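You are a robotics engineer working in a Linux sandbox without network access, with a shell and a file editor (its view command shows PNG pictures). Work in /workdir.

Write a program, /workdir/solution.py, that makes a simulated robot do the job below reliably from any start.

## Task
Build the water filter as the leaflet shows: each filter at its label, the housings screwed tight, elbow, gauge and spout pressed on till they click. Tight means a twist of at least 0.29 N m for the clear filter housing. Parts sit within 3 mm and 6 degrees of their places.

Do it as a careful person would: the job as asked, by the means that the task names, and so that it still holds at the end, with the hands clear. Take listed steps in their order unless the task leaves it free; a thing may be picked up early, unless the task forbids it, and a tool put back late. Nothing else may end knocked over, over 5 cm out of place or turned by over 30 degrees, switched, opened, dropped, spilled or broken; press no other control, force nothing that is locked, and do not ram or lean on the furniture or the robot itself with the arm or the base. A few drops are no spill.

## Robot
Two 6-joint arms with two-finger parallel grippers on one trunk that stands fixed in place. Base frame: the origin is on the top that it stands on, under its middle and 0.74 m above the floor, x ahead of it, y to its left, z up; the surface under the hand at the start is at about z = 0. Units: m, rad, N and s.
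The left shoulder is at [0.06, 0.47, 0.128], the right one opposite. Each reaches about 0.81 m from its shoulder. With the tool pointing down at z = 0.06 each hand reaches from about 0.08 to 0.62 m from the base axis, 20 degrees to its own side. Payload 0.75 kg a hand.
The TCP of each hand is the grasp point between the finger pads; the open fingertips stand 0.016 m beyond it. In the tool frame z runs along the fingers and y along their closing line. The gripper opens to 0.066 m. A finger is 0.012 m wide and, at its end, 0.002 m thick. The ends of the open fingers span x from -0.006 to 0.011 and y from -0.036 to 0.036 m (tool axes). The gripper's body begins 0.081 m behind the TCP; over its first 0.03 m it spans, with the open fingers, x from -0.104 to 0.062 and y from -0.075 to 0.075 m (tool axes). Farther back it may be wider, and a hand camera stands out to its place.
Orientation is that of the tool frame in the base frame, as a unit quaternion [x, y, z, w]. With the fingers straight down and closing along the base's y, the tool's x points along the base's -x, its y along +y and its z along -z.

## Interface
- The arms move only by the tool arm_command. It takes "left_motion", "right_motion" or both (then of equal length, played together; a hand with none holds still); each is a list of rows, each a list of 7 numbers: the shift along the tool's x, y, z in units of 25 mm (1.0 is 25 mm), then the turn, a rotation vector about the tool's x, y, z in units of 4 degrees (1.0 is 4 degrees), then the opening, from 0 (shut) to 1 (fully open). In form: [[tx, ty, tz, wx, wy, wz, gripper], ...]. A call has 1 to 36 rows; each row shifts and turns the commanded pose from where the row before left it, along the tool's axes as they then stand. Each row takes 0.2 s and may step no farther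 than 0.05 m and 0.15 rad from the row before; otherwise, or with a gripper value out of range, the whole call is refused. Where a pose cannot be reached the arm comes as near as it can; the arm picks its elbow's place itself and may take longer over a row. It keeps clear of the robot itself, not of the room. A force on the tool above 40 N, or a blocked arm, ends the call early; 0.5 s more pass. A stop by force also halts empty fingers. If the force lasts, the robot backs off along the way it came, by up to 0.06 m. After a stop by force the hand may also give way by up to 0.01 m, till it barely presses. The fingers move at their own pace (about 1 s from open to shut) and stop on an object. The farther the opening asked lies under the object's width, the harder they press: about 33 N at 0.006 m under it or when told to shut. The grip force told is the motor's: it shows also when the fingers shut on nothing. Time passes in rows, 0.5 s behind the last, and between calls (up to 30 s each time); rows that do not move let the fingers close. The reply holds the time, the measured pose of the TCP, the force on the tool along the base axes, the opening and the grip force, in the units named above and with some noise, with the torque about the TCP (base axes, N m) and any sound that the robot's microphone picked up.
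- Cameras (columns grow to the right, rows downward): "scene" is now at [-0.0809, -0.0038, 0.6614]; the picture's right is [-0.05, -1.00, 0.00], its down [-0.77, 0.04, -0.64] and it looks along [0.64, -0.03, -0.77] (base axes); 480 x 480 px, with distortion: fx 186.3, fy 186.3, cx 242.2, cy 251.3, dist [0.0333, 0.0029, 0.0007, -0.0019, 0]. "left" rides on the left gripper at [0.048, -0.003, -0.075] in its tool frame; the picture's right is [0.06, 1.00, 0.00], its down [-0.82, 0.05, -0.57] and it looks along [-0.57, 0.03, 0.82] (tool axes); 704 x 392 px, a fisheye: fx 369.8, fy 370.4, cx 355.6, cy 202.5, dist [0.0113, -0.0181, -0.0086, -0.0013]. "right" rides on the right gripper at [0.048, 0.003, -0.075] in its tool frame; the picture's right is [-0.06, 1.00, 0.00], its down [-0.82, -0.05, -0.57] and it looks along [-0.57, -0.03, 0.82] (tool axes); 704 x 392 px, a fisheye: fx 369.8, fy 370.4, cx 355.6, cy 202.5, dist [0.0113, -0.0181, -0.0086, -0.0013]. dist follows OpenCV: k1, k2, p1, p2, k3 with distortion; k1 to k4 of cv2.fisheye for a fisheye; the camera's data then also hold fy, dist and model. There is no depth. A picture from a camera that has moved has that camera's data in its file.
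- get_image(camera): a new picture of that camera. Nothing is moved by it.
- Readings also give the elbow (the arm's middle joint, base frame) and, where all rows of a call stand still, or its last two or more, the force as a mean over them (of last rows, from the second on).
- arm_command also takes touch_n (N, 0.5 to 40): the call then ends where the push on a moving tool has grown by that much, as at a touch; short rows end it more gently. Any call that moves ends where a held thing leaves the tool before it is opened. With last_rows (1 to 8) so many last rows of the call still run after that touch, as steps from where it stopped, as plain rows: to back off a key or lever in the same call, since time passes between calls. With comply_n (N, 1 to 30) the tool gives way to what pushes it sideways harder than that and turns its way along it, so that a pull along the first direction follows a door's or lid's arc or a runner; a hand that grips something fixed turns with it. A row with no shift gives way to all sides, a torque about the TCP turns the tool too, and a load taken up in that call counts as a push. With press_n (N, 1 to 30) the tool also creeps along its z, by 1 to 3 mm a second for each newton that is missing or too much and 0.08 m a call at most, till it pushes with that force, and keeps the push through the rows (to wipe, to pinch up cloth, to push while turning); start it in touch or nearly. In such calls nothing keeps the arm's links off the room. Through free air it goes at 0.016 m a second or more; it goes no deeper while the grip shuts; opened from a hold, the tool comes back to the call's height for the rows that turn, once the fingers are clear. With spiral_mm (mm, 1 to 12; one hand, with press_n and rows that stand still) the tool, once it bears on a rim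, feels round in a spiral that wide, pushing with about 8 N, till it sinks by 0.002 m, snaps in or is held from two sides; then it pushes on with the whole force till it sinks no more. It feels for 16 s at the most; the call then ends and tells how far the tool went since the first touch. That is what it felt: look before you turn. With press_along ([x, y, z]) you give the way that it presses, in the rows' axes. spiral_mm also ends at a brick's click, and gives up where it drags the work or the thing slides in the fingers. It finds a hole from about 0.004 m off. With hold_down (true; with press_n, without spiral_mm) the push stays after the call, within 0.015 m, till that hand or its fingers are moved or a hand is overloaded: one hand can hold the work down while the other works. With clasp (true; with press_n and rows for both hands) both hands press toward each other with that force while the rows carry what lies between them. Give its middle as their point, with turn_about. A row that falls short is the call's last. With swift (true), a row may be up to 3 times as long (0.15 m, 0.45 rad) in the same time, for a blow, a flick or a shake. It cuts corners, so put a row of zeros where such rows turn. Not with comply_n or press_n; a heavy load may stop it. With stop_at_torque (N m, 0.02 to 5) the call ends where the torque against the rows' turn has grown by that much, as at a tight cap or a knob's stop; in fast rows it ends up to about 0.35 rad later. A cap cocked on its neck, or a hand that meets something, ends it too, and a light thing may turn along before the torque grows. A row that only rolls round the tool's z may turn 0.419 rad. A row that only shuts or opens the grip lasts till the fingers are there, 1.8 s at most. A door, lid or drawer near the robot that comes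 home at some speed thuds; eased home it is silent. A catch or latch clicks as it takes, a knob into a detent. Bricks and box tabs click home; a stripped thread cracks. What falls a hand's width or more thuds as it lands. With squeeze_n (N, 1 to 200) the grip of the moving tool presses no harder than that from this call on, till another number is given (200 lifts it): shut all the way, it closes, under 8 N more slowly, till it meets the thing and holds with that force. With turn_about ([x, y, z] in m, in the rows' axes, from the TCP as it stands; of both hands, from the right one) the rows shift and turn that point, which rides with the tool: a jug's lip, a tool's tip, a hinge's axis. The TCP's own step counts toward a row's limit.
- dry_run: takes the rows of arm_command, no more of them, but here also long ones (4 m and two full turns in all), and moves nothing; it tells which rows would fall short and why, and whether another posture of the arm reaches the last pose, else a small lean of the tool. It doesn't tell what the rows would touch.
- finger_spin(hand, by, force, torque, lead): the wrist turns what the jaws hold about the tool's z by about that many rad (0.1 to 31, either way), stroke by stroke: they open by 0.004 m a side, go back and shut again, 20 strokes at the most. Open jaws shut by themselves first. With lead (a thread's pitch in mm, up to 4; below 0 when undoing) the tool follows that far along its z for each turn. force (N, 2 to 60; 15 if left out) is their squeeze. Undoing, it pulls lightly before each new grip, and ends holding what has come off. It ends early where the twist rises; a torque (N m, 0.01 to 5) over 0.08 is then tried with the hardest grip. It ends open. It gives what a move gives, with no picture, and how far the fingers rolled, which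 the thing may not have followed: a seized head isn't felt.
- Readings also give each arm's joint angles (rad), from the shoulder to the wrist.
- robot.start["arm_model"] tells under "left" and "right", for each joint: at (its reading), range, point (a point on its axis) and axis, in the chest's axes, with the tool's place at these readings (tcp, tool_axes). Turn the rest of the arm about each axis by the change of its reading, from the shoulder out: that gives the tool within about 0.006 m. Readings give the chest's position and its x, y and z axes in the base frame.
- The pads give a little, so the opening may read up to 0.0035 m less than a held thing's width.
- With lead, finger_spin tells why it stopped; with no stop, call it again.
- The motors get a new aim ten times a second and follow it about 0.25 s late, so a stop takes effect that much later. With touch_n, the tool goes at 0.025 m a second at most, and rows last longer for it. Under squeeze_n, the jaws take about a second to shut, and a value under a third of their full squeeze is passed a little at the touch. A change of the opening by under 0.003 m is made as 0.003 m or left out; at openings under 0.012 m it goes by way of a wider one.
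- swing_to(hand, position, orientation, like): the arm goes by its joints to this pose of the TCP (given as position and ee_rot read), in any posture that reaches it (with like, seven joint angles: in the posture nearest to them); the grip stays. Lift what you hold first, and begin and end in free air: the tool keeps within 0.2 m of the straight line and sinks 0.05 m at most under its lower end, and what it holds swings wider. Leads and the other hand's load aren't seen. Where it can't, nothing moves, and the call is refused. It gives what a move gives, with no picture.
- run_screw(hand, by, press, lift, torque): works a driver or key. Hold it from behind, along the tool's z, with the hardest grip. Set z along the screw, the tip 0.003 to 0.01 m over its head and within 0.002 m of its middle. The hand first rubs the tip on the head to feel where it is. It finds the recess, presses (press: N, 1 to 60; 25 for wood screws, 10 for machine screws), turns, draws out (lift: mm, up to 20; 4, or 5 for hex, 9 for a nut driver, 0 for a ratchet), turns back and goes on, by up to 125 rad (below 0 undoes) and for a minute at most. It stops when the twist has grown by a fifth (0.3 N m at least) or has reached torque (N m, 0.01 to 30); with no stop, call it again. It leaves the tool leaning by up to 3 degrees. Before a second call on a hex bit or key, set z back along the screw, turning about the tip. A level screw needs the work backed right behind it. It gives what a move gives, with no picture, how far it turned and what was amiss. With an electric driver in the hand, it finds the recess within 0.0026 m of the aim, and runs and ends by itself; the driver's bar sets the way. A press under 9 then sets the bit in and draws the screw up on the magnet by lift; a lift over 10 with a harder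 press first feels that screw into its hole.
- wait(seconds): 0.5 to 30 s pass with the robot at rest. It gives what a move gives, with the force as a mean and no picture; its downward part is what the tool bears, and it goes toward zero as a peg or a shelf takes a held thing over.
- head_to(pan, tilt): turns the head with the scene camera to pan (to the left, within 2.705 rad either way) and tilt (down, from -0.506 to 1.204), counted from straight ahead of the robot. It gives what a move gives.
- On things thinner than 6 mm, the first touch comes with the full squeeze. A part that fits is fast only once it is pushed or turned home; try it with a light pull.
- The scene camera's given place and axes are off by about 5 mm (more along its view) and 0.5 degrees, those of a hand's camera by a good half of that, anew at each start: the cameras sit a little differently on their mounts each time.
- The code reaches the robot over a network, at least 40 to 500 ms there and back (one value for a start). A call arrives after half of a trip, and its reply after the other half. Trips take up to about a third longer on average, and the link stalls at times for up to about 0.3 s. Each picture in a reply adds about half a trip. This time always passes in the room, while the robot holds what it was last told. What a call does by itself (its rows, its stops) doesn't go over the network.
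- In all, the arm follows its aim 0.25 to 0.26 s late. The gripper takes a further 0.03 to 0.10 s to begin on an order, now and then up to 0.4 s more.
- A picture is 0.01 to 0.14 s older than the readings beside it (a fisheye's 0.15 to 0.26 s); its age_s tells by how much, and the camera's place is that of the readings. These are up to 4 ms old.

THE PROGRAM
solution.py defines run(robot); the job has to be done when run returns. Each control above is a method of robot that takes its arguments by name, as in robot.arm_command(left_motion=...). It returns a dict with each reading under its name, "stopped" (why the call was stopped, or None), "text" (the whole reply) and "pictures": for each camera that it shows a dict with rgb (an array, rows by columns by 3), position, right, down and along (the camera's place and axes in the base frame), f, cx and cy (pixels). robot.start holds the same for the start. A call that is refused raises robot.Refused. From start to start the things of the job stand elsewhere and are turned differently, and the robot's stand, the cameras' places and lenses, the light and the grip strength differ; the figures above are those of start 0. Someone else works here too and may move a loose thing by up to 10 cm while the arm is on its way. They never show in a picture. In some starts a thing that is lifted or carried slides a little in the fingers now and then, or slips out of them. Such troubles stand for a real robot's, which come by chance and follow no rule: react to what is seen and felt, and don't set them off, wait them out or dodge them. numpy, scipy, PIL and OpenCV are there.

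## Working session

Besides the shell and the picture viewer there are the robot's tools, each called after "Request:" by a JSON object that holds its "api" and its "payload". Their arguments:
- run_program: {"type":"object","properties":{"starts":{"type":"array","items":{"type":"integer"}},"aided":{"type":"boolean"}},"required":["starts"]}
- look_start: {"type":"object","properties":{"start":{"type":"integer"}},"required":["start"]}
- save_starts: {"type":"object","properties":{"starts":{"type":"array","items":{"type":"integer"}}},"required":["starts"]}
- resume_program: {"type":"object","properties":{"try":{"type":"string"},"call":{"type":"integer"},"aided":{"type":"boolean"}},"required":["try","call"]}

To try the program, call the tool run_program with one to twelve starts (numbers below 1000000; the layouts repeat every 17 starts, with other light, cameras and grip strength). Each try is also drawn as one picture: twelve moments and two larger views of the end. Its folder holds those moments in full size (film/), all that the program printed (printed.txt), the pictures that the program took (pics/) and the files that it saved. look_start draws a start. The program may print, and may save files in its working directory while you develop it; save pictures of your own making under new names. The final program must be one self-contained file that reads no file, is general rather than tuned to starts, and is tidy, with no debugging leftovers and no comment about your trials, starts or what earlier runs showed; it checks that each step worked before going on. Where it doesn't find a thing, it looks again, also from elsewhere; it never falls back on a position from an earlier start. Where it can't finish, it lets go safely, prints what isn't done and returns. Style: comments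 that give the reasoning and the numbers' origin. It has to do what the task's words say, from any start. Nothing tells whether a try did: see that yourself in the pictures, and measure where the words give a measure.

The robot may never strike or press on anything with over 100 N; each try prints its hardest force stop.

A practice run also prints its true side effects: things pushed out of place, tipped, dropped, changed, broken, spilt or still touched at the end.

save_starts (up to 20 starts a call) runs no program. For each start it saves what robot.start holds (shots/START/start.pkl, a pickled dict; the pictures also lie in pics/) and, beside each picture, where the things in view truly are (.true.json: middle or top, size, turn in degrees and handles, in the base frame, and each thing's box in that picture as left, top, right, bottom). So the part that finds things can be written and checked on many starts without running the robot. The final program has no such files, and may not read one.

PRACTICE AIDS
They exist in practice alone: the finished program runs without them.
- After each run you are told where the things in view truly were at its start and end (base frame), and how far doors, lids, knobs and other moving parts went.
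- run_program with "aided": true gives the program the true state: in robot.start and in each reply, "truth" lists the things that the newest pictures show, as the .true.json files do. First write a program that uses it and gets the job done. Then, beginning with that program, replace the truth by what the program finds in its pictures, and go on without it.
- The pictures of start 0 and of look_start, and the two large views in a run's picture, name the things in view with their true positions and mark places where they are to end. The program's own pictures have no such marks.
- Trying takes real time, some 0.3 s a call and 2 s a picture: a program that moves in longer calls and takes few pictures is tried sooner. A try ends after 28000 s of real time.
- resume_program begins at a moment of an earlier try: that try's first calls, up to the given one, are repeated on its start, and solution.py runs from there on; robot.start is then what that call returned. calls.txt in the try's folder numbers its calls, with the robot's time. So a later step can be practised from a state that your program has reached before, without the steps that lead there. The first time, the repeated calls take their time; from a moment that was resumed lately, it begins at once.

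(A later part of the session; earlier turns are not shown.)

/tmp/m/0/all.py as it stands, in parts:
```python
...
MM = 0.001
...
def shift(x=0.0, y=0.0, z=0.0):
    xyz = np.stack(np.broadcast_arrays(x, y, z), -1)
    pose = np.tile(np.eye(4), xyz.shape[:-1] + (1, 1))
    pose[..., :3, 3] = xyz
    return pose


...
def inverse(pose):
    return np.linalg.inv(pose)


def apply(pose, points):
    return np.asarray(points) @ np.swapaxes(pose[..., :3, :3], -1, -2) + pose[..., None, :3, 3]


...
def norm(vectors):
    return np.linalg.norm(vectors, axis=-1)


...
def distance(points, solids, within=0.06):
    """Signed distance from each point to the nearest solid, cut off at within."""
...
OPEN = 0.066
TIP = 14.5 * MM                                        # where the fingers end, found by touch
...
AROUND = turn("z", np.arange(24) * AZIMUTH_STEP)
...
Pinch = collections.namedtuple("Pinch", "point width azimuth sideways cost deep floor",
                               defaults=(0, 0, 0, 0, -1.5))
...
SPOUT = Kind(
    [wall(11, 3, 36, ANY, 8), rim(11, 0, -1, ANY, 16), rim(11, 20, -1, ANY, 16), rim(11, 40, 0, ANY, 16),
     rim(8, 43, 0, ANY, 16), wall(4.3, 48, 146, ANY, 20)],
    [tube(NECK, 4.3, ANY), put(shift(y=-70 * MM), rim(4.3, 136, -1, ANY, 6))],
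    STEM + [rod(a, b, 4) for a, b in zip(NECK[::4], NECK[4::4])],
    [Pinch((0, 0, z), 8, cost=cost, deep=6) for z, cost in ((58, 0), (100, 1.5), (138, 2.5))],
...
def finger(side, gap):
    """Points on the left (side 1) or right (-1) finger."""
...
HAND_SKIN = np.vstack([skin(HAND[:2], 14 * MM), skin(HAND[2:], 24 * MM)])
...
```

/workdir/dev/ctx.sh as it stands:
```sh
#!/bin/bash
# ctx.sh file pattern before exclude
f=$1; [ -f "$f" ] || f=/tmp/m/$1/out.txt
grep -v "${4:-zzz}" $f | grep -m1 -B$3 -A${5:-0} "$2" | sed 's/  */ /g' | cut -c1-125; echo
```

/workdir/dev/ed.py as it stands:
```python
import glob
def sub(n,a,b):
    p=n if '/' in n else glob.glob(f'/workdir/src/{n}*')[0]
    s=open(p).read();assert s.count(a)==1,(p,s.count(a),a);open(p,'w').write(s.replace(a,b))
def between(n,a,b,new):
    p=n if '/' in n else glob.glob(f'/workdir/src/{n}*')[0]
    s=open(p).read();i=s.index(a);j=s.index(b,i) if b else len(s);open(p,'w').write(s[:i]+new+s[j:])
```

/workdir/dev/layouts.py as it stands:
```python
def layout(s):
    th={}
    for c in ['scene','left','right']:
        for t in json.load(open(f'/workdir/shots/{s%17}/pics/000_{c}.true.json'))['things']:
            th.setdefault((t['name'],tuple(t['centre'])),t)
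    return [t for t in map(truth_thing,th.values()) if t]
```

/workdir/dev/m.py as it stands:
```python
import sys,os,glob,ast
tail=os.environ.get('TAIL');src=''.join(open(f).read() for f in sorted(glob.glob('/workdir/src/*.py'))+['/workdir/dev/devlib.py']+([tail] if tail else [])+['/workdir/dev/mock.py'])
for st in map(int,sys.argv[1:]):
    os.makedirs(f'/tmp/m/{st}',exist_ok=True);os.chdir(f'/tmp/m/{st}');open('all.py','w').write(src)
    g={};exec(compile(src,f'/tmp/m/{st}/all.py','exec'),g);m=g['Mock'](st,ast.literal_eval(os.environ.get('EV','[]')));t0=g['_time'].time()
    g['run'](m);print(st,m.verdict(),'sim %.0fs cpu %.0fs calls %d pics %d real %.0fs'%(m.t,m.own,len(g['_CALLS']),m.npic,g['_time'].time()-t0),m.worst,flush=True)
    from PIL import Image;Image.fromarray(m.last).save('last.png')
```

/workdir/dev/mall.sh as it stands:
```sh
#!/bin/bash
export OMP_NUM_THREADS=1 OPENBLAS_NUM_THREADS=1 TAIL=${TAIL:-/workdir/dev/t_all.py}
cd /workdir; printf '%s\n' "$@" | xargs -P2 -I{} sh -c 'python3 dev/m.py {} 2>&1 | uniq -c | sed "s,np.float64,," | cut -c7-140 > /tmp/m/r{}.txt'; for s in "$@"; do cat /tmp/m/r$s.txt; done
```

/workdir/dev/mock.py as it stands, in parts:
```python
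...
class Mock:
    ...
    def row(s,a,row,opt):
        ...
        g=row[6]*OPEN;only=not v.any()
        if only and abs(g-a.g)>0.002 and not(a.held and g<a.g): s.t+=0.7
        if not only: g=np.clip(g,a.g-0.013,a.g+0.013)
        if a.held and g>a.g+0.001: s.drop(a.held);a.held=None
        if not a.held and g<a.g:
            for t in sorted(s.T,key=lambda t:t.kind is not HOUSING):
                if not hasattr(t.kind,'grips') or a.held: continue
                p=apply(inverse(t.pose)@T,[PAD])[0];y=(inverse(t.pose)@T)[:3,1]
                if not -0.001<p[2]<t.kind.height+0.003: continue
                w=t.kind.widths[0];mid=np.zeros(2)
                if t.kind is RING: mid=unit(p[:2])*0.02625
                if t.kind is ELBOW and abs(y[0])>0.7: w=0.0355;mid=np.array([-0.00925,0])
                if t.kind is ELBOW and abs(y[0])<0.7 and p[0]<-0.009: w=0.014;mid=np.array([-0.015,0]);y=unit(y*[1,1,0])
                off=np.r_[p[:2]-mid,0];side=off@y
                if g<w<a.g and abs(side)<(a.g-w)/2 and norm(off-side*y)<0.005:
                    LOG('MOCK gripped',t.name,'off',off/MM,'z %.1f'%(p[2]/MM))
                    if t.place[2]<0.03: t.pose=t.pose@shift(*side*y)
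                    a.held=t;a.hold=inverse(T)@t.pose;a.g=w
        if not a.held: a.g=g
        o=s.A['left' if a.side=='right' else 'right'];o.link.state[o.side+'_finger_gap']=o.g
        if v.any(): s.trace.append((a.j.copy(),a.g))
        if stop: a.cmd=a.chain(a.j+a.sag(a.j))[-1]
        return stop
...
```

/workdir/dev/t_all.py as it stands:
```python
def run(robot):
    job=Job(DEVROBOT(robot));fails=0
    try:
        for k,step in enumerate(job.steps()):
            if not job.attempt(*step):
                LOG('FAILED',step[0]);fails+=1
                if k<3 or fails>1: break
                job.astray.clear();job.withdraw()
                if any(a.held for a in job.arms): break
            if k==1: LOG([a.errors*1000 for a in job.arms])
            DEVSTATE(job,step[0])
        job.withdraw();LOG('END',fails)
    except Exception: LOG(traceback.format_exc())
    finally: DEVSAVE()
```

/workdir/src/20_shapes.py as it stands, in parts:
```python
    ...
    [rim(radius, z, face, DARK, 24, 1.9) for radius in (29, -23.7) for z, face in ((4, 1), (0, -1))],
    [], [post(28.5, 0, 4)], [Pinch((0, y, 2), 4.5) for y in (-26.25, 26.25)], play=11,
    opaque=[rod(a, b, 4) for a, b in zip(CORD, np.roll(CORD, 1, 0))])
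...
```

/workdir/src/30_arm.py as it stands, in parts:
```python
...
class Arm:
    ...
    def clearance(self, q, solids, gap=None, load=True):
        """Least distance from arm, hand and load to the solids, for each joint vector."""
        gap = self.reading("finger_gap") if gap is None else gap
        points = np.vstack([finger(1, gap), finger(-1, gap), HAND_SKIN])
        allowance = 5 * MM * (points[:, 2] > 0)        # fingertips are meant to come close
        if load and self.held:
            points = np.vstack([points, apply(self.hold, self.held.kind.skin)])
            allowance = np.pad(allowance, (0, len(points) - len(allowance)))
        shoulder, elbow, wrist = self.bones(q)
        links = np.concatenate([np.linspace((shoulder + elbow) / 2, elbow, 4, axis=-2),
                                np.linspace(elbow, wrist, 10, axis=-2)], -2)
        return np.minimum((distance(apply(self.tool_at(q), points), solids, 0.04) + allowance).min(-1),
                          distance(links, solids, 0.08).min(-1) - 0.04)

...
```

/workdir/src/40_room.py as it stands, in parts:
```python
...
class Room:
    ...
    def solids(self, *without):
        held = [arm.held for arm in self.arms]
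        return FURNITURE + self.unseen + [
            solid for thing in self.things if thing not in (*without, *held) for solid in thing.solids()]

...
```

```bash
cd /workdir && dev/ctx.sh 4 "didn't close" 14 | head -80; dev/ctx.sh 0 "didn't close" 14 | head -40
```

```text
[163 288s] creep [-0.6 -1.8 5.6] sup 1.0 bend 1.28 [9.5 0.3]
[164 289s] creep [-0.7 -2. 1.6] sup 9.5 bend 1.30 [12.2 4. ]
[165 290s] creep [-0.1 -0.3 1.7] sup 14.2 bend 1.29 [12.1 -5. ]
[166 291s] ease [220.5 -33.6 52.7] sup 1.0
[171 295s] register 176 base 0.92 at [288.5 16.2 0.3] lean 0.1 yaw -141.3 ERR [ 0.1 -0. 0.3] -0.0
[171 295s] register 138 base 0.95 at [287.5 16. -0.6] lean 0.2 yaw -141.3 ERR [-0.9 -0.2 -0.6] -0.0
[171 295s] inspect 2 onbase ring 0.90 at [89.7 -0.1 33.2] lean 2.3 ERR [-0.3 -0.1 -0.8]
[171 295s] check ring [-0.3 -0.1 -0.8] lean 2.3
[171 295s] STEP filter 1 0
[171 295s] plan filter right grip 2 22 turn 15 [inf 2.2]
[173 301s] inspect 1 filter 0.79 at [ 395.9 -301. 3.6] lean 0.4 ERR [ 2.6 -1. -0.4] sediment
[176 305s] creep [ 0.2 -0.7 2.4] sup 1.0 bend 1.89 [8.6 4.7]
[177 306s] creep [ 0.6 -0.7 -0.8] sup 1.0 bend 1.89 [5.8 5. ]
[178 308s] gripped gap 0.0 0 [0 0 1]
[178 308s] TROUBLE the fingers didn't close on the filter

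[619 996s] register 94 base 0.87 at [282. -90.5 -0.2] lean 0.2 yaw -145.1 ERR [ 0.2 0. -0.2] -0.1
[619 996s] inspect 2 onbase gauge 0.94 at [-170.3 -34.3 34.1] lean 0.2 yaw 0.0 ERR [ 0. -0.3 -0.9] 0.2
[620 998s] >> arm_command {} ['heard: snap'] 
[620 998s] press 6 [-0.5 0.4 -1. ] [ 0. 0. 13.6]
[626 1004s] register 55 base 0.90 at [281. -90. -0.4] lean 0.1 yaw -145.1 ERR [-0.8 0.5 -0.4] -0.1
[626 1004s] register 96 base 0.87 at [282. -90.5 -0.2] lean 0.2 yaw -145.1 ERR [ 0.2 0. -0.2] -0.1
[626 1004s] inspect 2 onbase gauge 0.95 at [-170.1 -32.2 33.4] lean 0.3 yaw -0.1 ERR [-0.1 -0.2 -0.6] 0.1
[626 1004s] STEP spout 0
[626 1004s] plan spout right grip 0 -14 turn 0 [inf 2.2]
[629 1017s] inspect 1 spout 0.86 at [ 449. -432. 2.7] lean 2.4 yaw 96.4 ERR [-0.7 -2. -1.7] -1.6
[632 1022s] creep [0.2 0.2 2.2] sup 1.0 bend 1.18 [-12.6 5. ]
[633 1023s] creep [0.5 0.2 1.9] sup 1.0 bend 1.18 [13. 5.]
[634 1024s] creep [ 0.5 0. -0.3] sup 1.0 bend 1.18 [13. 1.1]
[635 1025s] gripped gap 0.0 0 [0 0 1]
[635 1025s] TROUBLE the fingers didn't close on the spout
```

```bash
cd /workdir && python3 - <<'E'
exec(open('dev/ed.py').read())
sub('dev/mock.py','''                off=np.r_[p[:2]-mid,0];side=off@y
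                if g<w<a.g and abs(side)<(a.g-w)/2 and norm(off-side*y)<0.005:''','''                off=np.r_[p[:2]-mid,0];side=off@y;zz=(inverse(t.pose)@T)[:3,2]*[1,1,0];near=min(norm(off-side*y-zz*k*MM) for k in range(-2,14))
                if g<w<a.g and abs(side)<(a.g-w)/2 and near<0.006:''')
E
dev/ctx.sh 1 "close on the ring" 8 | head -12;dev/ctx.sh 2 "close on the ring" 8 | head -24; grep -h "MOCK gripped ring" /tmp/m/*/out.txt | head -40
```

```text
[42 99s] search ring 0.88 at [292.9 312.9 10.7] lean 0.3 ERR [-0.6 0.5 -1.3]
[42 99s] search ring 0.88 at [383.5 313.9 10.2] lean 0.4 ERR [-0.1 0.9 -1.8]
[42 99s] search ring 0.88 at [474.3 314.7 10. ] lean 0.4 ERR [ 0.7 0.9 -2. ]
[42 99s] STEP ring 1 0
[42 99s] plan ring left grip 7 12 turn 2 [5.5 inf]
[44 105s] inspect 1 ring 0.92 at [291.9 312.8 11.1] lean 0.3 ERR [-1.7 0.4 -0.9]
[47 110s] creep [-0.8 0.2 1.1] sup 1.0 bend 1.73 [8.8 5. ]
[48 111s] gripped gap 0.0 0 [0 0 1]
[48 111s] TROUBLE the fingers didn't close on the ring

[42 98s] search ring 0.88 at [345.9 296.6 10.5] lean 0.1 ERR [ 0.7 0.4 -1.5]
[42 98s] search ring 0.88 at [255.1 303.3 10. ] lean 0.4 ERR [-0.1 0.6 -2. ]
[42 98s] STEP ring 1 0
[42 98s] plan ring left grip 7 11 turn 7 [5.3 inf]
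[44 104s] inspect 1 ring 0.92 at [433.2 290.1 11.8] lean 0.2 ERR [-1. 0.6 -0.2]
[47 109s] creep [ 0.2 -0.6 1.7] sup 1.0 bend 1.03 [-13.9 5. ]
[48 110s] creep [ 0.1 -1. 1. ] sup 1.0 bend 1.03 [13.5 4. ]
[49 111s] gripped gap 0.0 0 [0 0 1]
[49 111s] TROUBLE the fingers didn't close on the ring

[48 113s] MOCK gripped ring off [ 0.  -0.5  0. ] z 2.0
[92 178s] MOCK gripped ring off [ 0.1 -0.7  0. ] z 1.3
[143 245s] MOCK gripped ring off [-0.7 -0.   0. ] z 3.8
[63 147s] MOCK gripped ring off [ 0.  -0.5  0. ] z 1.1
[111 216s] MOCK gripped ring off [ 0.  -0.1  0. ] z 1.8
[160 285s] MOCK gripped ring off [-0.   0.3  0. ] z 1.4
[65 144s] MOCK gripped ring off [ 0.  -1.1  0. ] z 0.7
[114 212s] MOCK gripped ring off [ 0.  -0.6  0. ] z 1.6
[157 270s] MOCK gripped ring off [0.  0.7 0. ] z 2.6
[48 107s] MOCK gripped ring off [-0.4  0.   0. ] z 4.1
[90 166s] MOCK gripped ring off [ 0.  -0.5  0. ] z 2.0
[131 223s] MOCK gripped ring off [-0.5 -1.4  0. ] z 0.8
[48 109s] MOCK gripped ring off [ 0.  -0.1  0. ] z 2.4
[93 174s] MOCK gripped ring off [ 0.1 -0.4  0. ] z 4.1
[133 233s] MOCK gripped ring off [-0.  -0.7  0. ] z 2.0
[49 109s] MOCK gripped ring off [ 0.  -0.1  0. ] z 2.1
[91 169s] MOCK gripped ring off [-0.2 -0.4  0. ] z 2.7
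[133 227s] MOCK gripped ring off [ 0.2 -0.6  0. ] z 2.7
[50 112s] MOCK gripped ring off [0.1 0.5 0. ] z 2.4
[114 212s] MOCK gripped ring off [ 0.  -0.1  0. ] z 3.1
[161 274s] MOCK gripped ring off [0.  0.1 0. ] z 2.2
[48 109s] MOCK gripped ring off [ 0.  -0.2  0. ] z 2.6
[98 183s] MOCK gripped ring off [ 0.2 -0.8  0. ] z 2.2
[144 252s] MOCK gripped ring off [-0.1 -0.4  0. ] z 2.1
[65 148s] MOCK gripped ring off [ 0.1 -0.8  0. ] z 1.2
[105 214s] MOCK gripped ring off [ 0.1 -0.6  0. ] z 2.8
[164 317s] MOCK gripped ring off [-0.3  0.4  0. ] z 4.3
[47 113s] MOCK gripped ring off [ 0.1 -0.9  0. ] z 3.7
[88 173s] MOCK gripped ring off [ 0.  -0.3  0. ] z 3.6
[131 234s] MOCK gripped ring off [-0.4 -0.   0. ] z 4.0
[48 114s] MOCK gripped ring off [ 0. -0.  0.] z 1.9
[92 183s] MOCK gripped ring off [ 0.  -0.3  0. ] z 1.9
[135 245s] MOCK gripped ring off [-0.1 -0.6  0. ] z 1.4
[48 112s] MOCK gripped ring off [ 0.  -0.2  0. ] z 2.5
[91 182s] MOCK gripped ring off [ 0.  -0.1  0. ] z 3.0
[138 244s] MOCK gripped ring off [-0.2 -0.5  0. ] z 2.7
[49 106s] MOCK gripped ring off [-0.6  0.   0. ] z 4.2
[90 159s] MOCK gripped ring off [ 0. -0.  0.] z 4.6
[130 210s] MOCK gripped ring off [-0.3 -0.8  0. ] z 1.5
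[47 109s] MOCK gripped ring off [ 0.1 -1.   0. ] z 2.8
```

```bash
cd /workdir && for d in runs/018_* runs/019_*; do awk -v d=$d '/plan ring/{p=$0;f=1} /creep/{c=$0} f&&/gripped gap/{split(p,a," ");print d, a[5],a[7],a[8], "|", c, "|", $5; f=0} /TROUBLE/&&/ring/{print d,$0}' $d/out.txt; done | sed 's/\[[0-9]* [0-9]*s\]//; s/bend.*|/|/; s/  */ /g' | awk '$3==2||$3==7||$3==3||$3==8||/TROUBLE/' | head -40
```

```text
runs/019_start0 TROUBLE the fingers didn't close on the ring
runs/019_start0 left 2 5 | creep [-0.3 0.2 -1.1] sup 1.5 | 4.7
runs/019_start0 TROUBLE the ring doesn't lie flat
runs/019_start3 left 7 12 | creep [ 0.2 0.5 -0.4] sup -0.8 | 4.5
runs/019_start6 TROUBLE the fingers met something on their way to the ring
runs/019_start6 TROUBLE the fingers met something on their way to the ring
runs/019_start6 TROUBLE the fingers met something on their way to the ring
```

```bash
cd /workdir && grep -h "plan ring" runs/018_*/out.txt runs/019_*/out.txt | awk '{print $7}' | sort | uniq -c;  grep -h "plan ring" /tmp/m/*/out.txt | awk '{print $7}' | sort | uniq -c; dev/ctx.sh runs/019_start0/out.txt "close on the ring" 8; dev/ctx.sh runs/019_start6/out.txt "way to the ring" 7
```

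```text
      4 1
      1 2
     10 6
      1 7
     30 1
      3 2
     10 6
     10 7
[42 85s] search ring 0.85 at [374.9 256.1 9.3] lean 0.7 ERR [-2.4 -0.2 -2.7]
[42 85s] search ring 0.83 at [465.1 256.2 10. ] lean 0.8 ERR [-2.2 1. -2. ]
[42 85s] search ring 0.81 at [284.5 256.4 8.2] lean 0.9 ERR [-2.8 0.1 -3.8]
[42 85s] STEP ring 1 0
[42 85s] plan ring left grip 6 13 turn 16 [4.3 inf]
[44 89s] inspect 1 ring 0.86 at [375.2 255.6 11.2] lean 0.5 ERR [-2.1 -0.7 -0.8]
[47 92s] creep [1.9 0.6 2.6] sup 14.6 bend 1.47 [7.6 5. ]
[49 94s] gripped gap 0.0 24.8 [ 2.5 -1.5 -1.6]
[49 94s] TROUBLE the fingers didn't close on the ring

[48 103s] search ring 0.86 at [371.8 295.4 9.8] lean 0.3 ERR [-0.7 0.1 -2.2]
[48 103s] search ring 0.83 at [281.4 294.7 8.7] lean 1.4 ERR [-1. 0.4 -3.3]
[48 103s] search ring 0.81 at [461.6 296. 11.3] lean 0.4 ERR [-0.9 0.7 -0.7]
[48 103s] STEP ring 1 0
[48 103s] plan ring left grip 6 13 turn 12 [4.2 inf]
[50 107s] inspect 1 ring 0.86 at [370.8 295.7 10.9] lean 0.2 ERR [-1.6 0.4 -1.1]
[53 111s] creep [ 0.8 -0.1 3.2] sup 12.9 bend 1.59 [10. 5.]
[54 112s] TROUBLE the fingers met something on their way to the ring
```

```bash
cd /workdir && python3 - <<'E'
exec(open('dev/ed.py').read())
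sub('30','''        allowance = 5 * MM * (points[:, 2] > 0)        # fingertips are meant to come close
''','''        allowance = 0.6 * np.maximum(points[:, 2], 0)  # fingertips are meant to come close
''')
sub('20','''[Pinch((0, y, 2), 4.5) for y in (-26.25, 26.25)], play=11,''','''[Pinch((0, y, 2), 4.5, floor=-2.2) for y in (-26.25, 26.25)], play=11,''')
sub('dev/mock.py','''if not -0.001<p[2]<t.kind.height+0.003: continue''','''if not(-0.001<p[2] and apply(inverse(t.pose)@T,[[0.008,0,TIP]])[0,2]<t.kind.height-0.002): continue''')
E
(dev/mall.sh 0 1 2 3 4 5 6 7 8 9 10 11 12 13 14 15 16 > /tmp/mall.txt 2>&1; cat /tmp/mall.txt)
```

```text
1 filter 2: the filter caught on an edge
1 0 OK sim 1083s cpu 33s calls 681 pics 165 real 52s ((0.0027), 'base')
1 1 OK sim 1012s cpu 31s calls 626 pics 155 real 51s ((0.0024), 'base')
1 2 OK sim 1011s cpu 32s calls 626 pics 157 real 52s ((0.0028), 'base')
1 3 OK sim 1036s cpu 35s calls 637 pics 155 real 55s ((0.0017), 'base')
1 4 OK sim 1031s cpu 32s calls 616 pics 155 real 51s ((0.0029), 'base')
1 5 OK sim 1043s cpu 34s calls 619 pics 147 real 53s ((0.0034), 'base')
1 6 OK sim 1025s cpu 33s calls 631 pics 149 real 50s ((0.003), 'base')
1 7 OK sim 1015s cpu 30s calls 626 pics 159 real 49s ((0.0031), 'base')
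4 spout: the spout didn't get within reach of its place
1 8 OK sim 1003s cpu 32s calls 599 pics 140 real 48s ((-0.0016), 'spout')
1 9 OK sim 959s cpu 27s calls 608 pics 143 real 44s ((0.0028), 'base')
1 10 OK sim 935s cpu 28s calls 589 pics 153 real 45s ((0.0032), 'base')
1 11 OK sim 992s cpu 30s calls 608 pics 151 real 47s ((0.0026), 'housing')
1 12 OK sim 991s cpu 29s calls 642 pics 165 real 46s ((0.0031), 'base')
1 filter 3: the filter caught on an edge
3 gauge: the gauge caught on an edge
1 13 OK sim 1263s cpu 37s calls 862 pics 191 real 60s ((0.0025), 'base')
1 14 OK sim 993s cpu 28s calls 631 pics 153 real 44s ((0.0035), 'base')
1 15 OK sim 1027s cpu 26s calls 640 pics 161 real 43s ((0.0013), 'housing')
1 16 OK sim 992s cpu 29s calls 616 pics 150 real 45s ((0.001), 'spout')
```

```bash
cd /workdir && dev/ctx.sh 0 "caught" 14 register| head -40; dev/ctx.sh 13 "caught" 14 register | head -50; grep -n "STEP spout" -A60 /tmp/m/8/out.txt | grep -v "creep\|register" | cut -c1-170 | head -70
```

```text
[219 347s] creep [ 0.1 -0.1 1.4] sup 1.0 bend 1.26 [11.3 5. ]
[221 347s] inspect 2 onbase filter 0.79 at [ 0.1 0.3 73. ] lean 0.2 ERR [ 1.1 -0.1 4.1] carbon
[221 347s] station 72 miss [ 0.1 -0.3 1. ]
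[221 347s] creep [ 0.1 -0.3 21. ] sup 1.0 bend 1.26 [11.3 5. ]
[222 349s] creep [-0. -0.4 16. ] sup 1.0 bend 1.27 [11.1 5. ]
[223 350s] creep [-0.3 -0.1 11. ] sup 1.0 bend 1.29 [11. 5.]
[224 352s] creep [0. 0.1 6. ] sup 1.0 bend 1.29 [9.6 5. ]
[225 353s] creep [0.7 1. 4.2] sup 9.1 bend 1.31 [11.3 5. ]
[226 354s] ease [277.9 -89.2 125.4] sup 1.0
[226 354s] MOCK spiral [-1.7 -1.7] {'spiral_mm': 3, 'press_n': 5, 'press_along': [-0.011986973765808796, 0.014482904731794588
[227 355s] spiral [-1.4 -1.2 -0.1] [0. 0. 2.2] sup 2.2
[227 355s] creep [-0.7 -0.3 4.1] sup 2.2 bend 1.32 [12.2 2.8]
[228 356s] creep [-0.1 0.4 4.2] sup 11.4 bend 1.31 [11.2 -3.7]
[229 357s] ease [277.1 -89.7 125.4] sup 1.0
[229 357s] TROUBLE the filter caught on an edge

[251 370s] inspect 2 onbase filter 0.79 at [90.3 -0.4 74.2] lean 0.1 ERR [-0.3 0.8 3.9] resin
[251 370s] station 72 miss [-0.4 -0.3 2.2]
[251 370s] creep [-0.5 -0.4 22.2] sup 1.0 bend 0.92 [-12.1 -5. ]
[252 372s] creep [ 0.4 0.1 18.8] sup 1.0 bend 0.93 [-2.8 5. ]
[253 373s] creep [ 0.2 -0.2 15.5] sup 1.0 bend 0.94 [12.9 1.9]
[254 375s] creep [-0.1 -0.6 10.2] sup 1.0 bend 0.95 [12.9 3.8]
[255 376s] creep [-0.3 -0.9 4.8] sup 1.0 bend 0.97 [12.5 4.4]
[256 377s] creep [ 0.4 -0. 4. ] sup 9.8 bend 0.98 [12.9 5. ]
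[257 378s] ease [349.9 -69.3 125.1] sup 1.2
[257 378s] MOCK spiral [ 0.1 -0. ] {'spiral_mm': 3, 'press_n': 5, 'press_along': [0.003995241893092013, 0.0010403749114419804
[258 379s] spiral [ 0. -0.2 -0. ] [0. 0. 2.3] sup 2.3
[258 379s] creep [ 0.6 -0. 3.9] sup 2.3 bend 0.98 [12.6 2.8]
[259 380s] creep [1.2 0.7 4. ] sup 11.4 bend 0.98 [12.9 -3.3]
[260 381s] ease [351. -68.2 126.1] sup 1.0
[260 381s] TROUBLE the filter caught on an edge

601:[539 893s] STEP spout 0
602-[539 893s]  plan spout right grip 0 -9 turn 9 RELAY [350.   0. 200.] [inf inf inf 8.8 inf 8.6]
603-[541 898s]    inspect 1 spout 0.83 at [ 430.  -339.6    4. ] lean 2.8 yaw 88.2 ERR [-0.3 -1.  -0.3] 0.0
606-[545 904s] MOCK gripped spout off [-4.4 -3.5  0. ] z 53.4
607-[546 905s]   gripped gap 8.0 33 [0 0 1]
608-[548 911s]  plan spout right grip 0 -9 turn 9 RELAY [350.   0. 200.] [inf inf inf 8.3 inf 7.7]
609-[549 912s]  plan spout right grip 0 -9 turn 9 RELAY [350.   0. 200.] [inf inf inf 8.3 inf 7.7]
610-[550 914s] TROUBLE the spout didn't get within reach of its place
611:[550 914s] STEP spout 1
612-[551 916s]  plan spout right grip 0 -9 turn 11 RELAY [350.   0. 200.] [inf inf inf 8.3 inf 7.9]
613-[552 918s]  plan spout right grip 0 -9 turn 11 RELAY [350.   0. 200.] [inf inf inf 8.2 inf 7.8]
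614-[553 920s]  plan spout right grip 0 -9 turn 11 RELAY [350.   0. 200.] [inf inf inf 8.2 inf 7.8]
615-[554 922s] TROUBLE the spout didn't get within reach of its place
616:[554 922s] STEP spout 2
617-[555 923s]  plan spout right grip 0 -9 turn 12 RELAY [350.   0. 200.] [ inf  inf  inf 10.   inf  7.8]
618-[556 925s]  plan spout right grip 0 -9 turn 12 RELAY [350.   0. 200.] [inf inf inf 9.9 inf 7.8]
619-[557 927s]  plan spout right grip 0 -9 turn 12 RELAY [350.   0. 200.] [inf inf inf 9.9 inf 7.8]
620-[558 929s] TROUBLE the spout didn't get within reach of its place
621:[558 929s] STEP spout 3
622-[559 930s]  plan spout right grip 0 -9 turn 13 RELAY [350.   0. 200.] [inf inf inf 9.9 inf 8.3]
623-[560 933s]  plan spout right grip 0 -9 turn 13 RELAY [350.   0. 200.] [inf inf inf 9.8 inf 8.2]
624-[561 935s]  plan spout right grip 0 -9 turn 13 RELAY [350.   0. 200.] [inf inf inf 9.8 inf 8.2]
625-[562 936s] TROUBLE the spout didn't get within reach of its place
626:[562 936s] STEP spout 4
627-[563 938s]  plan spout right grip 0 -9 turn 14 RELAY [350.   0. 200.] [inf inf inf 9.8 inf 8.7]
628-[564 940s]  plan spout left grip 7 2 turn 0  [7.8 inf]
629-[564 940s]   detour [0.2 0.  0.  0.  0.  0. ] 0
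630-[566 947s]    inspect 1 spout 0.79 at [352.9  -1.2 204.8] lean 0.6 yaw -148.8 ERR [1.9 0.8 0.1] 1.3
631-[568 950s] MOCK CLOSE left spout -1.6
633-[569 952s] MOCK CLOSE left spout 0.2
635-[570 953s] MOCK gripped spout off [5.5 2.4 0. ] z 137.1
636-[571 955s]   gripped gap 8.0 33 [0 0 1]
637-[574 960s]   face right [100.   20.    1.6] cost 7.6
639-[579 976s]    inspect 2 onbase spout 0.76 at [170.8   0.1  74.1] lean 0.9 yaw -1.3 ERR [-0.7 -1.  -1. ] -0.1
643-[582 978s]    inspect 2 onbase spout 0.78 at [170.2   0.5  52.5] lean 0.1 yaw 0.1 ERR [-0.5 -0.1 -1. ] 0.1
644-[582 978s]   station 52 miss [-0.1  0.5  0.5]
649-[585 982s]   face right [100.   20.    1.2] cost 9.6
651-[588 984s]    inspect 2 onbase spout 0.84 at [171.4   1.7  36.1] lean 0.1 yaw 0.0 ERR [ 0.3  1.3 -1.8] 0.1
652-[589 986s]     press 6 [-0.5 -0.8 -2.9] [0.  0.  8.2]
653-[590 988s]   >> arm_command {} ['heard: snap'] 
654-[590 988s]     press 9 [-0.3 -0.1 -3.9] [ 0.   0.  20.5]
656-[596 994s]    inspect 2 onbase spout 0.87 at [170.1   0.9  32.4] lean 0.1 yaw -0.1 ERR [ 0.1  0.9 -1.6] -0.1
657-[598 1003s] END 0
```

```bash
cd /workdir && export OMP_NUM_THREADS=1 OPENBLAS_NUM_THREADS=1 && dev/ctx.sh 13 "gauge caught" 16 register | head -60 | cut -c1-130; grep -h "inspect.*onbase filter" runs/019_*/out.txt | cut -c1-120 | awk '{$1=$1};1'; cat dev/pre.py | head -20
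```

```text
[596 939s] creep [-0.5 -0.4 19. ] sup 1.0 bend 0.15 [12.4 5. ]
[596 939s] MOCK spiral [0.5 0.3] {'spiral_mm': 3, 'press_n': 5, 'press_along': [0.8640529014986824, -0.008252473558623293, 0.
[597 941s] spiral [ -0.1 1.1 -11.4] [0 0 1] sup 1.0
[597 941s] creep [-0.6 1.1 7.7] sup 1.0 bend 0.19 [11.6 2.5]
[598 942s] creep [-0.6 -0.8 14.7] sup 1.0 bend 0.17 [-15.6 -5. ]
[599 943s] creep [-0.9 -1.4 16.1] sup 1.0 bend 0.16 [-15.6 -0.2]
[600 944s] creep [-1.3 -3.2 13.8] sup 1.0 bend 0.18 [-12.4 -5. ]
[601 945s] creep [-1.1 -0.3 18.4] sup 1.0 bend 0.15 [10.8 5. ]
[602 947s] creep [-1.4 -2.6 13.8] sup 1.0 bend 0.17 [-15.6 -1.1]
[603 948s] creep [-0.8 -2.4 12. ] sup 3.4 bend 0.18 [-14.1 3.7]
[604 949s] creep [-1.1 -1.2 12. ] sup 1.7 bend 0.18 [11.8 -5. ]
[605 950s] creep [-0.9 0.5 20.7] sup 1.0 bend 0.15 [12.3 5. ]
[606 951s] creep [-1.4 -2.4 15.4] sup 1.0 bend 0.16 [14.1 5. ]
[607 952s] creep [-1.5 -3.3 9.9] sup 1.0 bend 0.18 [-10.5 -1.9]
[608 953s] creep [-0.5 -0.2 19.1] sup 1.0 bend 0.16 [-13.5 -4.2]
[609 955s] creep [-0.4 -2.2 14.8] sup 1.0 bend 0.16 [12.3 1.2]
[609 955s] TROUBLE the gauge caught on an edge

[282 335s] inspect 2 onbase filter 0.82 at [-91.5 -1.2 81.8] lean 0.7 ERR [ 0.3 -1. -0.2] sediment
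[288 339s] inspect 2 onbase filter 0.84 at [-90.4 0.3 73.4] lean 0.2 ERR [-1.1 -1.4 2.4] sediment
[313 359s] inspect 2 onbase filter 0.75 at [-90.7 -0.4 51.8] lean 0.4 ERR [-0.2 -0.5 -0.2] sediment
[326 376s] inspect 2 onbase filter 0.81 at [-1.1 -2. 85.4] lean 0.4 ERR [ 0.1 -0.6 0.4] carbon
[331 379s] inspect 2 onbase filter 0.83 at [-0.2 0.6 72.5] lean 0.2 ERR [-0.8 -0.4 0.5] carbon
[343 389s] inspect 2 onbase filter 0.71 at [ 0.6 0.3 52.4] lean 0.4 ERR [0.6 0.1 0.4] carbon
[356 407s] inspect 2 onbase filter 0.83 at [86.6 1.4 81.9] lean 0.5 ERR [ 0.5 0.4 -0.1] tilt 1 resin
[361 410s] inspect 2 onbase filter 0.89 at [90.3 0. 71.9] lean 0.3 ERR [ 0.4 0.5 -1.1] resin
[372 419s] inspect 2 onbase filter 0.82 at [90.5 0.2 52.2] lean 0.3 ERR [0.7 0.7 0.2] resin
[191 261s] inspect 2 onbase filter 0.78 at [-93.3 -6. 79.8] lean 0.5 ERR [-0.1 -1.1 0.8] tilt 1 sediment
[194 262s] inspect 2 onbase filter 0.78 at [-89.3 -0.5 74. ] lean 0.2 ERR [ 0.6 -1.8 3. ] sediment
[211 277s] inspect 2 onbase filter 0.83 at [-90.8 1.1 52.1] lean 1.0 ERR [-0.9 -0.1 0.1] sediment
[226 298s] inspect 2 onbase filter 0.90 at [-1.9 0.3 76.5] lean 0.5 ERR [-0.7 0.2 0.5] carbon
[235 304s] inspect 2 onbase filter 0.85 at [ 0.4 0.3 72. ] lean 0.2 ERR [ 0.3 -0.2 0. ] carbon
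[247 316s] inspect 2 onbase filter 0.71 at [ 1. 0.2 52. ] lean 0.4 ERR [ 0.9 -0.3 0. ] carbon
[260 334s] inspect 2 onbase filter 0.82 at [92. -0.1 87.3] lean 0.5 ERR [-0.3 0.1 0.3] resin
[264 337s] inspect 2 onbase filter 0.91 at [89.9 0.2 71.3] lean 0.2 ERR [-1. 0.8 0.3] resin
[275 347s] inspect 2 onbase filter 0.82 at [90.5 0.2 52.3] lean 0.5 ERR [0.4 0.4 0.3] resin
[231 335s] inspect 2 onbase filter 0.81 at [-90.1 0.1 77.3] lean 0.7 ERR [ 0.1 -0.3 0.3] sediment
[238 341s] inspect 2 onbase filter 0.82 at [-89.6 0.2 71.4] lean 0.2 ERR [-0.3 -0.3 0.4] sediment
[249 353s] inspect 2 onbase filter 0.81 at [-89.5 -0. 52.8] lean 0.5 ERR [-0.2 -0.5 0.8] sediment
[261 373s] inspect 2 onbase filter 0.75 at [ 0.3 -2.5 84.5] lean 0.4 ERR [ 0.5 -0.5 0.5] tilt 1 carbon
[266 377s] inspect 2 onbase filter 0.82 at [-0.5 0. 70.8] lean 0.4 ERR [-0.2 -1. -0.2] carbon
[279 391s] inspect 2 onbase filter 0.71 at [ 1.4 -0.3 51.8] lean 0.5 ERR [ 0.6 -0.3 -0.2] carbon
[291 409s] inspect 2 onbase filter 0.80 at [91. -0.8 84.4] lean 0.9 ERR [ 1.2 -1.3 0.4] tilt 1 resin
[298 415s] inspect 2 onbase filter 0.80 at [89.9 -0.1 72.1] lean 0.1 ERR [ 0.1 -0.7 0.1] resin
[311 429s] inspect 2 onbase filter 0.81 at [90.9 -0.5 52.4] lean 0.7 ERR [ 0.1 -0. 0.4] resin
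[222 303s] inspect 2 onbase filter 0.74 at [-89.9 -1.1 95.5] lean 0.7 ERR [-1. -0.6 0.5] tilt 1 sediment
[226 306s] inspect 2 onbase filter 0.75 at [-90.2 0.4 70.9] lean 0.1 ERR [-0.7 -1.2 0.9] tilt 1 sediment
[235 315s] inspect 2 onbase filter 0.91 at [-90.5 0.2 52.7] lean 0.3 ERR [-0.9 -0. 0.7] sediment
[248 334s] inspect 2 onbase filter 0.81 at [ 1. 1. 92.8] lean 0.9 ERR [-0.7 -1.1 0.8] tilt 1 carbon
[262 345s] inspect 2 onbase filter 0.85 at [ 0.4 1.5 72.3] lean 0.2 ERR [ 0.1 -0.6 0.3] carbon
[271 351s] inspect 2 onbase filter 0.84 at [-0.7 0.4 71.6] lean 0.2 ERR [-0.2 -1. 0.6] carbon
[281 360s] inspect 2 onbase filter 0.84 at [-0.7 -0.7 52.5] lean 0.1 ERR [-0.2 -0.7 0.5] carbon
[296 377s] inspect 2 onbase filter 0.83 at [89.3 -3. 85.6] lean 0.4 ERR [ 0. -0.8 0.6] tilt 1 resin
[310 387s] inspect 2 onbase filter 0.83 at [88.3 0.4 72.7] lean 0.5 ERR [-0.3 -0.9 0.7] tilt 1 resin
[316 391s] inspect 2 onbase filter 0.84 at [90.5 -0. 72.1] lean 0.2 ERR [-0.3 -2. 0.1] tilt 1 resin
[326 399s] inspect 2 onbase filter 0.81 at [90.3 0.5 52.6] lean 0.3 ERR [ 0.2 -0.7 0.6] resin
import sys,pickle;sys.path.insert(0,'/workdir/dev')
exec(open('/workdir/src/10_geom.py').read());exec(open('/workdir/src/30_arm.py').read());exec(open('/workdir/dev/cals.py').read())
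from vis0 import Cam
from PIL import Image
np.set_printoptions(precision=4, suppress=True, linewidth=200)
class R_: pass
def arms(st):
    r=R_();r.start=pickle.load(open(f'/workdir/shots/{st}/start.pkl','rb'));A={}
    for h in('left','right'):
        A[h]=Arm(Link(r),h);A[h].errors=np.array(CALS[st,h]);A[h].errors[8]-=0.002
    return A
def cam(A,l):
    h=l[1];p=l[2]['pictures'][h];c=Cam(p);a=A[h]
    q=a.unchain(camera_pose(p)@inverse(a.mount));c.tool=a.tool_at(q);T=c.tool@a.eye();c.p=T[:3,3];c.R=T[:3,:3];return c
def circ(c,r,n=60):
    a=np.arange(n)*2*np.pi/n;return np.array(c)+r*np.c_[np.cos(a),np.sin(a),0*a]
def zoom(c,P,box,k=3,gam=1):
    x0,y0,x1,y1=box
    im=cv2.resize(c.rgb[y0:y1,x0:x1],None,fx=k,fy=k,interpolation=cv2.INTER_CUBIC)
    im=(255*(im/255.)**gam).astype(np.uint8)
```

```bash
cd /workdir && grep -n "STEP gauge" -A200 /tmp/m/13/out.txt | grep -v "register" | cut -c1-150 | awk '{$1="";print}' | awk '/creep/{n++; if(n%4!=1) next} {print}' | head -60
```

```text
 892s] STEP gauge 0
 892s] plan gauge right grip 4 2 turn 6 [inf 9.1]
 901s] inspect 1 gauge 0.80 at [ 271.4 -372.1 3.5] lean 0.9 yaw -107.5 ERR [-0.2 -1.2 -0.5] -11.3
 906s] creep [0.2 0.6 2.1] sup 1.0 bend 2.01 [7.8 5. ]
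 907s] MOCK gripped gauge off [6.4 2.7 0. ] z 22.6
 909s] gripped gap 38.5 33 [0 0 1]
 910s] face left [240. 32. 1.] cost 5.5
 920s] inspect 2 onbase gauge 0.80 at [-169.5 -33.7 82.2] lean 1.1 yaw 98.3 ERR [ 0.3 -0.3 0.1] -3.0
 924s] creep [ 0.1 -0.3 -2.8] sup 1.0 bend 0.22 [-15.6 5. ]
 925s] inspect 2 onbase gauge 0.80 at [-170. -31.7 51.3] lean 0.1 yaw 91.8 ERR [ 0.1 -0. 0.1] -1.2
 925s] station 52 miss [ 0.3 -0. -0.7]
 928s] creep [-0.6 -2.8 13.5] sup 1.0 bend 0.16 [12. 4.9]
 932s] creep [-0.8 -2.9 12.3] sup 1.0 bend 0.17 [-15.6 -5. ]
 937s] creep [-0.8 -3.3 15.5] sup 1.0 bend 0.16 [14.1 5. ]
 939s] MOCK spiral [0.5 0.3] {'spiral_mm': 3, 'press_n': 5, 'press_along': [0.8640529014986824, -0.008252473558623293, 0.5033333687446842]}
 941s] spiral [ -0.1 1.1 -11.4] [0 0 1] sup 1.0
 942s] creep [-0.6 -0.8 14.7] sup 1.0 bend 0.17 [-15.6 -5. ]
 947s] creep [-1.4 -2.6 13.8] sup 1.0 bend 0.17 [-15.6 -1.1]
 951s] creep [-1.4 -2.4 15.4] sup 1.0 bend 0.16 [14.1 5. ]
 955s] TROUBLE the gauge caught on an edge
 955s] STEP gauge 1
 956s] plan gauge right grip 4 2 turn 6 [inf 9.6]
 956s] face left [180. 32. 1.] cost 0.3
 961s] inspect 2 onbase gauge 0.77 at [-164.1 -33.1 79.1] lean 0.3 yaw 90.6 ERR [-0.2 0.2 -0. ] -0.5
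 961s] creep [-1. -6. 27.1] sup 1.0 bend 0.18 [-15.5 -5. ]
 967s] creep [-0.9 -5.1 -2.9] sup 1.0 bend 0.17 [-15.6 -3.2]
 972s] creep [-1.1 -5. -1.7] sup 1.0 bend 0.17 [4.5 0.4]
 977s] creep [-0.9 -5.7 -3. ] sup 1.0 bend 0.18 [-11.9 -5. ]
 977s] inspect 2 onbase gauge 0.83 at [-164.2 -32.7 48.9] lean 0.3 yaw 90.1 ERR [-0.1 0.3 -0.2] -0.3
 977s] station 52 miss [-0.8 -5.7 -3.1]
 981s] creep [-1.3 -5.9 -3.5] sup 1.0 bend 0.17 [ 3.9 -5. ]
 985s] creep [-0.8 -3.5 6.3] sup 1.0 bend 0.15 [-4.7 5. ]
 990s] creep [-1. -4.4 0.7] sup 1.0 bend 0.16 [-15.6 -1.2]
 991s] inspect 2 onbase gauge 0.82 at [-164.4 -33.2 50. ] lean 0.3 yaw 90.2 ERR [-0.1 0.3 -0.2] -0.1
 991s] station 52 miss [-1.2 -5.6 -2.1]
 994s] creep [-0.7 -5.6 1.5] sup 1.0 bend 0.16 [-11.5 0.2]
 999s] creep [-0.9 -5.3 -0.3] sup 1.0 bend 0.16 [-15.6 4.9]
 1004s] creep [-0.8 -5.4 2.7] sup 1.0 bend 0.16 [15.6 5. ]
 1006s] inspect 2 onbase gauge 0.82 at [-164.4 -32.6 50.7] lean 0.0 yaw 89.9 ERR [-0.2 0.5 -0.2] -0.2
 1006s] station 52 miss [-0.6 -5.6 -1.4]
 1008s] creep [-0.3 -3.8 17.9] sup 1.0 bend 0.16 [-6.7 -2.7]
 1012s] creep [-1.5 -4.9 13. ] sup 1.0 bend 0.17 [-15.6 1.3]
 1017s] creep [-0.7 -4.7 15.8] sup 1.0 bend 0.17 [15.6 -5. ]
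 1020s] MOCK spiral [1.5 6.1] {'spiral_mm': 3, 'press_n': 5, 'press_along': [0.8578745812671393, 0.007022607497662206, 0.5138111382596373]}
 1022s] spiral [ 0.2 -0.2 2.5] [0 0 1] sup 1.0
 1022s] creep [-0.7 -6.2 15.9] sup 1.0 bend 0.18 [11.6 2.5]
 1026s] creep [-1.1 -4.7 19.4] sup 1.0 bend 0.16 [15.6 5. ]
 1031s] creep [-0.6 -2.2 20.6] sup 1.0 bend 0.15 [-5.4 5. ]
 1036s] creep [-0.3 -3.3 15.6] sup 1.0 bend 0.17 [-12.5 -5. ]
 1036s] TROUBLE the gauge caught on an edge
 1036s] STEP gauge 2
 1037s] plan gauge right grip 4 2 turn 6 [inf 9.5]
 1037s] face left [280. 20. 1.] cost 1.6
 1043s] inspect 2 onbase gauge 0.73 at [-161.6 -33.8 78.7] lean 0.6 yaw 90.1 ERR [0.1 0.3 0.3] -0.0
 1049s] creep [-0.7 -6.1 0.1] sup 1.0 bend 0.17 [15.5 2.3]
 1053s] creep [-1.4 -6.7 -3. ] sup 1.0 bend 0.17 [14. -2.2]
 1058s] creep [-0.6 -4.7 2.2] sup 1.0 bend 0.14 [6.6 5. ]
 1059s] inspect 2 onbase gauge 0.79 at [-163.5 -32.8 47.8] lean 0.3 yaw 89.8 ERR [ 0.1 0.1 -0.2] -0.1
 1059s] station 52 miss [-0.9 -6.5 -4.2]
 1062s] creep [-0.4 -5.9 2.4] sup 1.0 bend 0.17 [15.6 -5. ]
```

```bash
cd /workdir && export OMP_NUM_THREADS=1 OPENBLAS_NUM_THREADS=1 && python3 - <<'E'
import glob
for f in sorted(glob.glob('src/[123]*.py')): exec(open(f).read())
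np.set_printoptions(linewidth=200,precision=0,suppress=True)
k=SPOUT;neck=k.solids[3:]
print(k.sides)
for g,gap in zip(k.grips,k.gaps):
    r=[]
    for s in k.sides:
        T=AROUND[s]@g
        P=np.vstack([finger(1,gap),finger(-1,gap),HAND_SKIN]);Q=np.vstack([finger(1,OPEN),finger(-1,OPEN),HAND_SKIN])
        r.append((min(distance(apply(T@shift(z=-z*MM),P),neck).min() for z in(0,15,30,45)),distance(apply(T@shift(z=-.045),Q),neck).min()))
    print(np.array(r).T/MM)
E
sed -n 628,637p /tmp/m/8/out.txt | cut -c1-140
```

```text
[-14 -13 -12 -11 -10  -9  -8  -7  -6  -5  -4  -3  -2  -1   0   1   2]
[[10. 17. 24. 29. 33. 35. 36. 37. 38. 37. 36. 35. 33. 29. 24. 17. 10.]
 [19. 35. 51. 60. 60. 60. 60. 60. 60. 60. 60. 60. 60. 60. 51. 35. 19.]]
[[27. 35. 42. 48. 51. 53. 53. 54. 54. 54. 53. 53. 51. 48. 42. 35. 27.]
 [34. 48. 60. 60. 60. 60. 60. 60. 60. 60. 60. 60. 60. 60. 60. 48. 34.]]
[[43. 50. 60. 60. 60. 60. 60. 60. 60. 60. 60. 60. 60. 60. 60. 50. 43.]
 [48. 60. 60. 60. 60. 60. 60. 60. 60. 60. 60. 60. 60. 60. 60. 60. 48.]]
[[14. 22. 22. 22. 22. 22. 22. 22. 22. 22. 22. 22. 22. 22. 22. 22. 14.]
 [11. 26. 40. 45. 45. 46. 46. 46. 46. 46. 46. 46. 45. 45. 40. 26. 11.]]
[[18. 27. 28. 28. 28. 28. 28. 28. 29. 28. 28. 28. 28. 28. 28. 27. 18.]
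 [15. 31. 45. 51. 51. 51. 51. 51. 52. 51. 51. 51. 51. 51. 45. 31. 15.]]
[[18. 30. 33. 33. 33. 33. 33. 33. 33. 33. 33. 33. 33. 33. 33. 30. 18.]
 [21. 36. 50. 56. 56. 56. 57. 57. 57. 57. 57. 56. 56. 56. 50. 36. 21.]]
[[ 0.  4.  9. 10. 11. 11. 11. 11. 11. 11. 11. 11. 11. 10.  9.  4.  0.]
 [ 5. 19. 30. 35. 37. 38. 38. 39. 39. 39. 38. 38. 37. 35. 30. 19.  5.]]
[[ 3. 11. 11. 11. 11. 11. 11. 11. 11. 11. 11. 11. 11. 11. 11. 11.  3.]
 [11. 26. 37. 39. 40. 40. 41. 41. 41. 41. 41. 40. 40. 39. 37. 26. 11.]]
[[ 9. 11. 11. 11. 11. 11. 11. 11. 11. 11. 11. 11. 11. 11. 11. 11.  9.]
 [16. 31. 42. 42. 42. 43. 43. 43. 43. 43. 43. 43. 42. 42. 42. 31. 16.]]
[564 940s]  plan spout left grip 7 2 turn 0  [7.8 inf]
[564 940s]   detour [0.2 0.  0.  0.  0.  0. ] 0
[566 947s]    inspect 1 spout 0.79 at [352.9  -1.2 204.8] lean 0.6 yaw -148.8 ERR [1.9 0.8 0.1] 1.3
[568 950s] MOCK CLOSE left spout -1.6
[569 952s]     creep [-1.1  1.1  5.9] sup 1.0 bend 0.55 [12.8  5. ]
[569 952s] MOCK CLOSE left spout 0.2
[570 953s]     creep [-0.6  0.2  0.7] sup 1.0 bend 0.57 [12.9  1.3]
[570 953s] MOCK gripped spout off [5.5 2.4 0. ] z 137.1
[571 955s]   gripped gap 8.0 33 [0 0 1]
[574 960s]   face right [100.   20.    1.6] cost 7.6
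```

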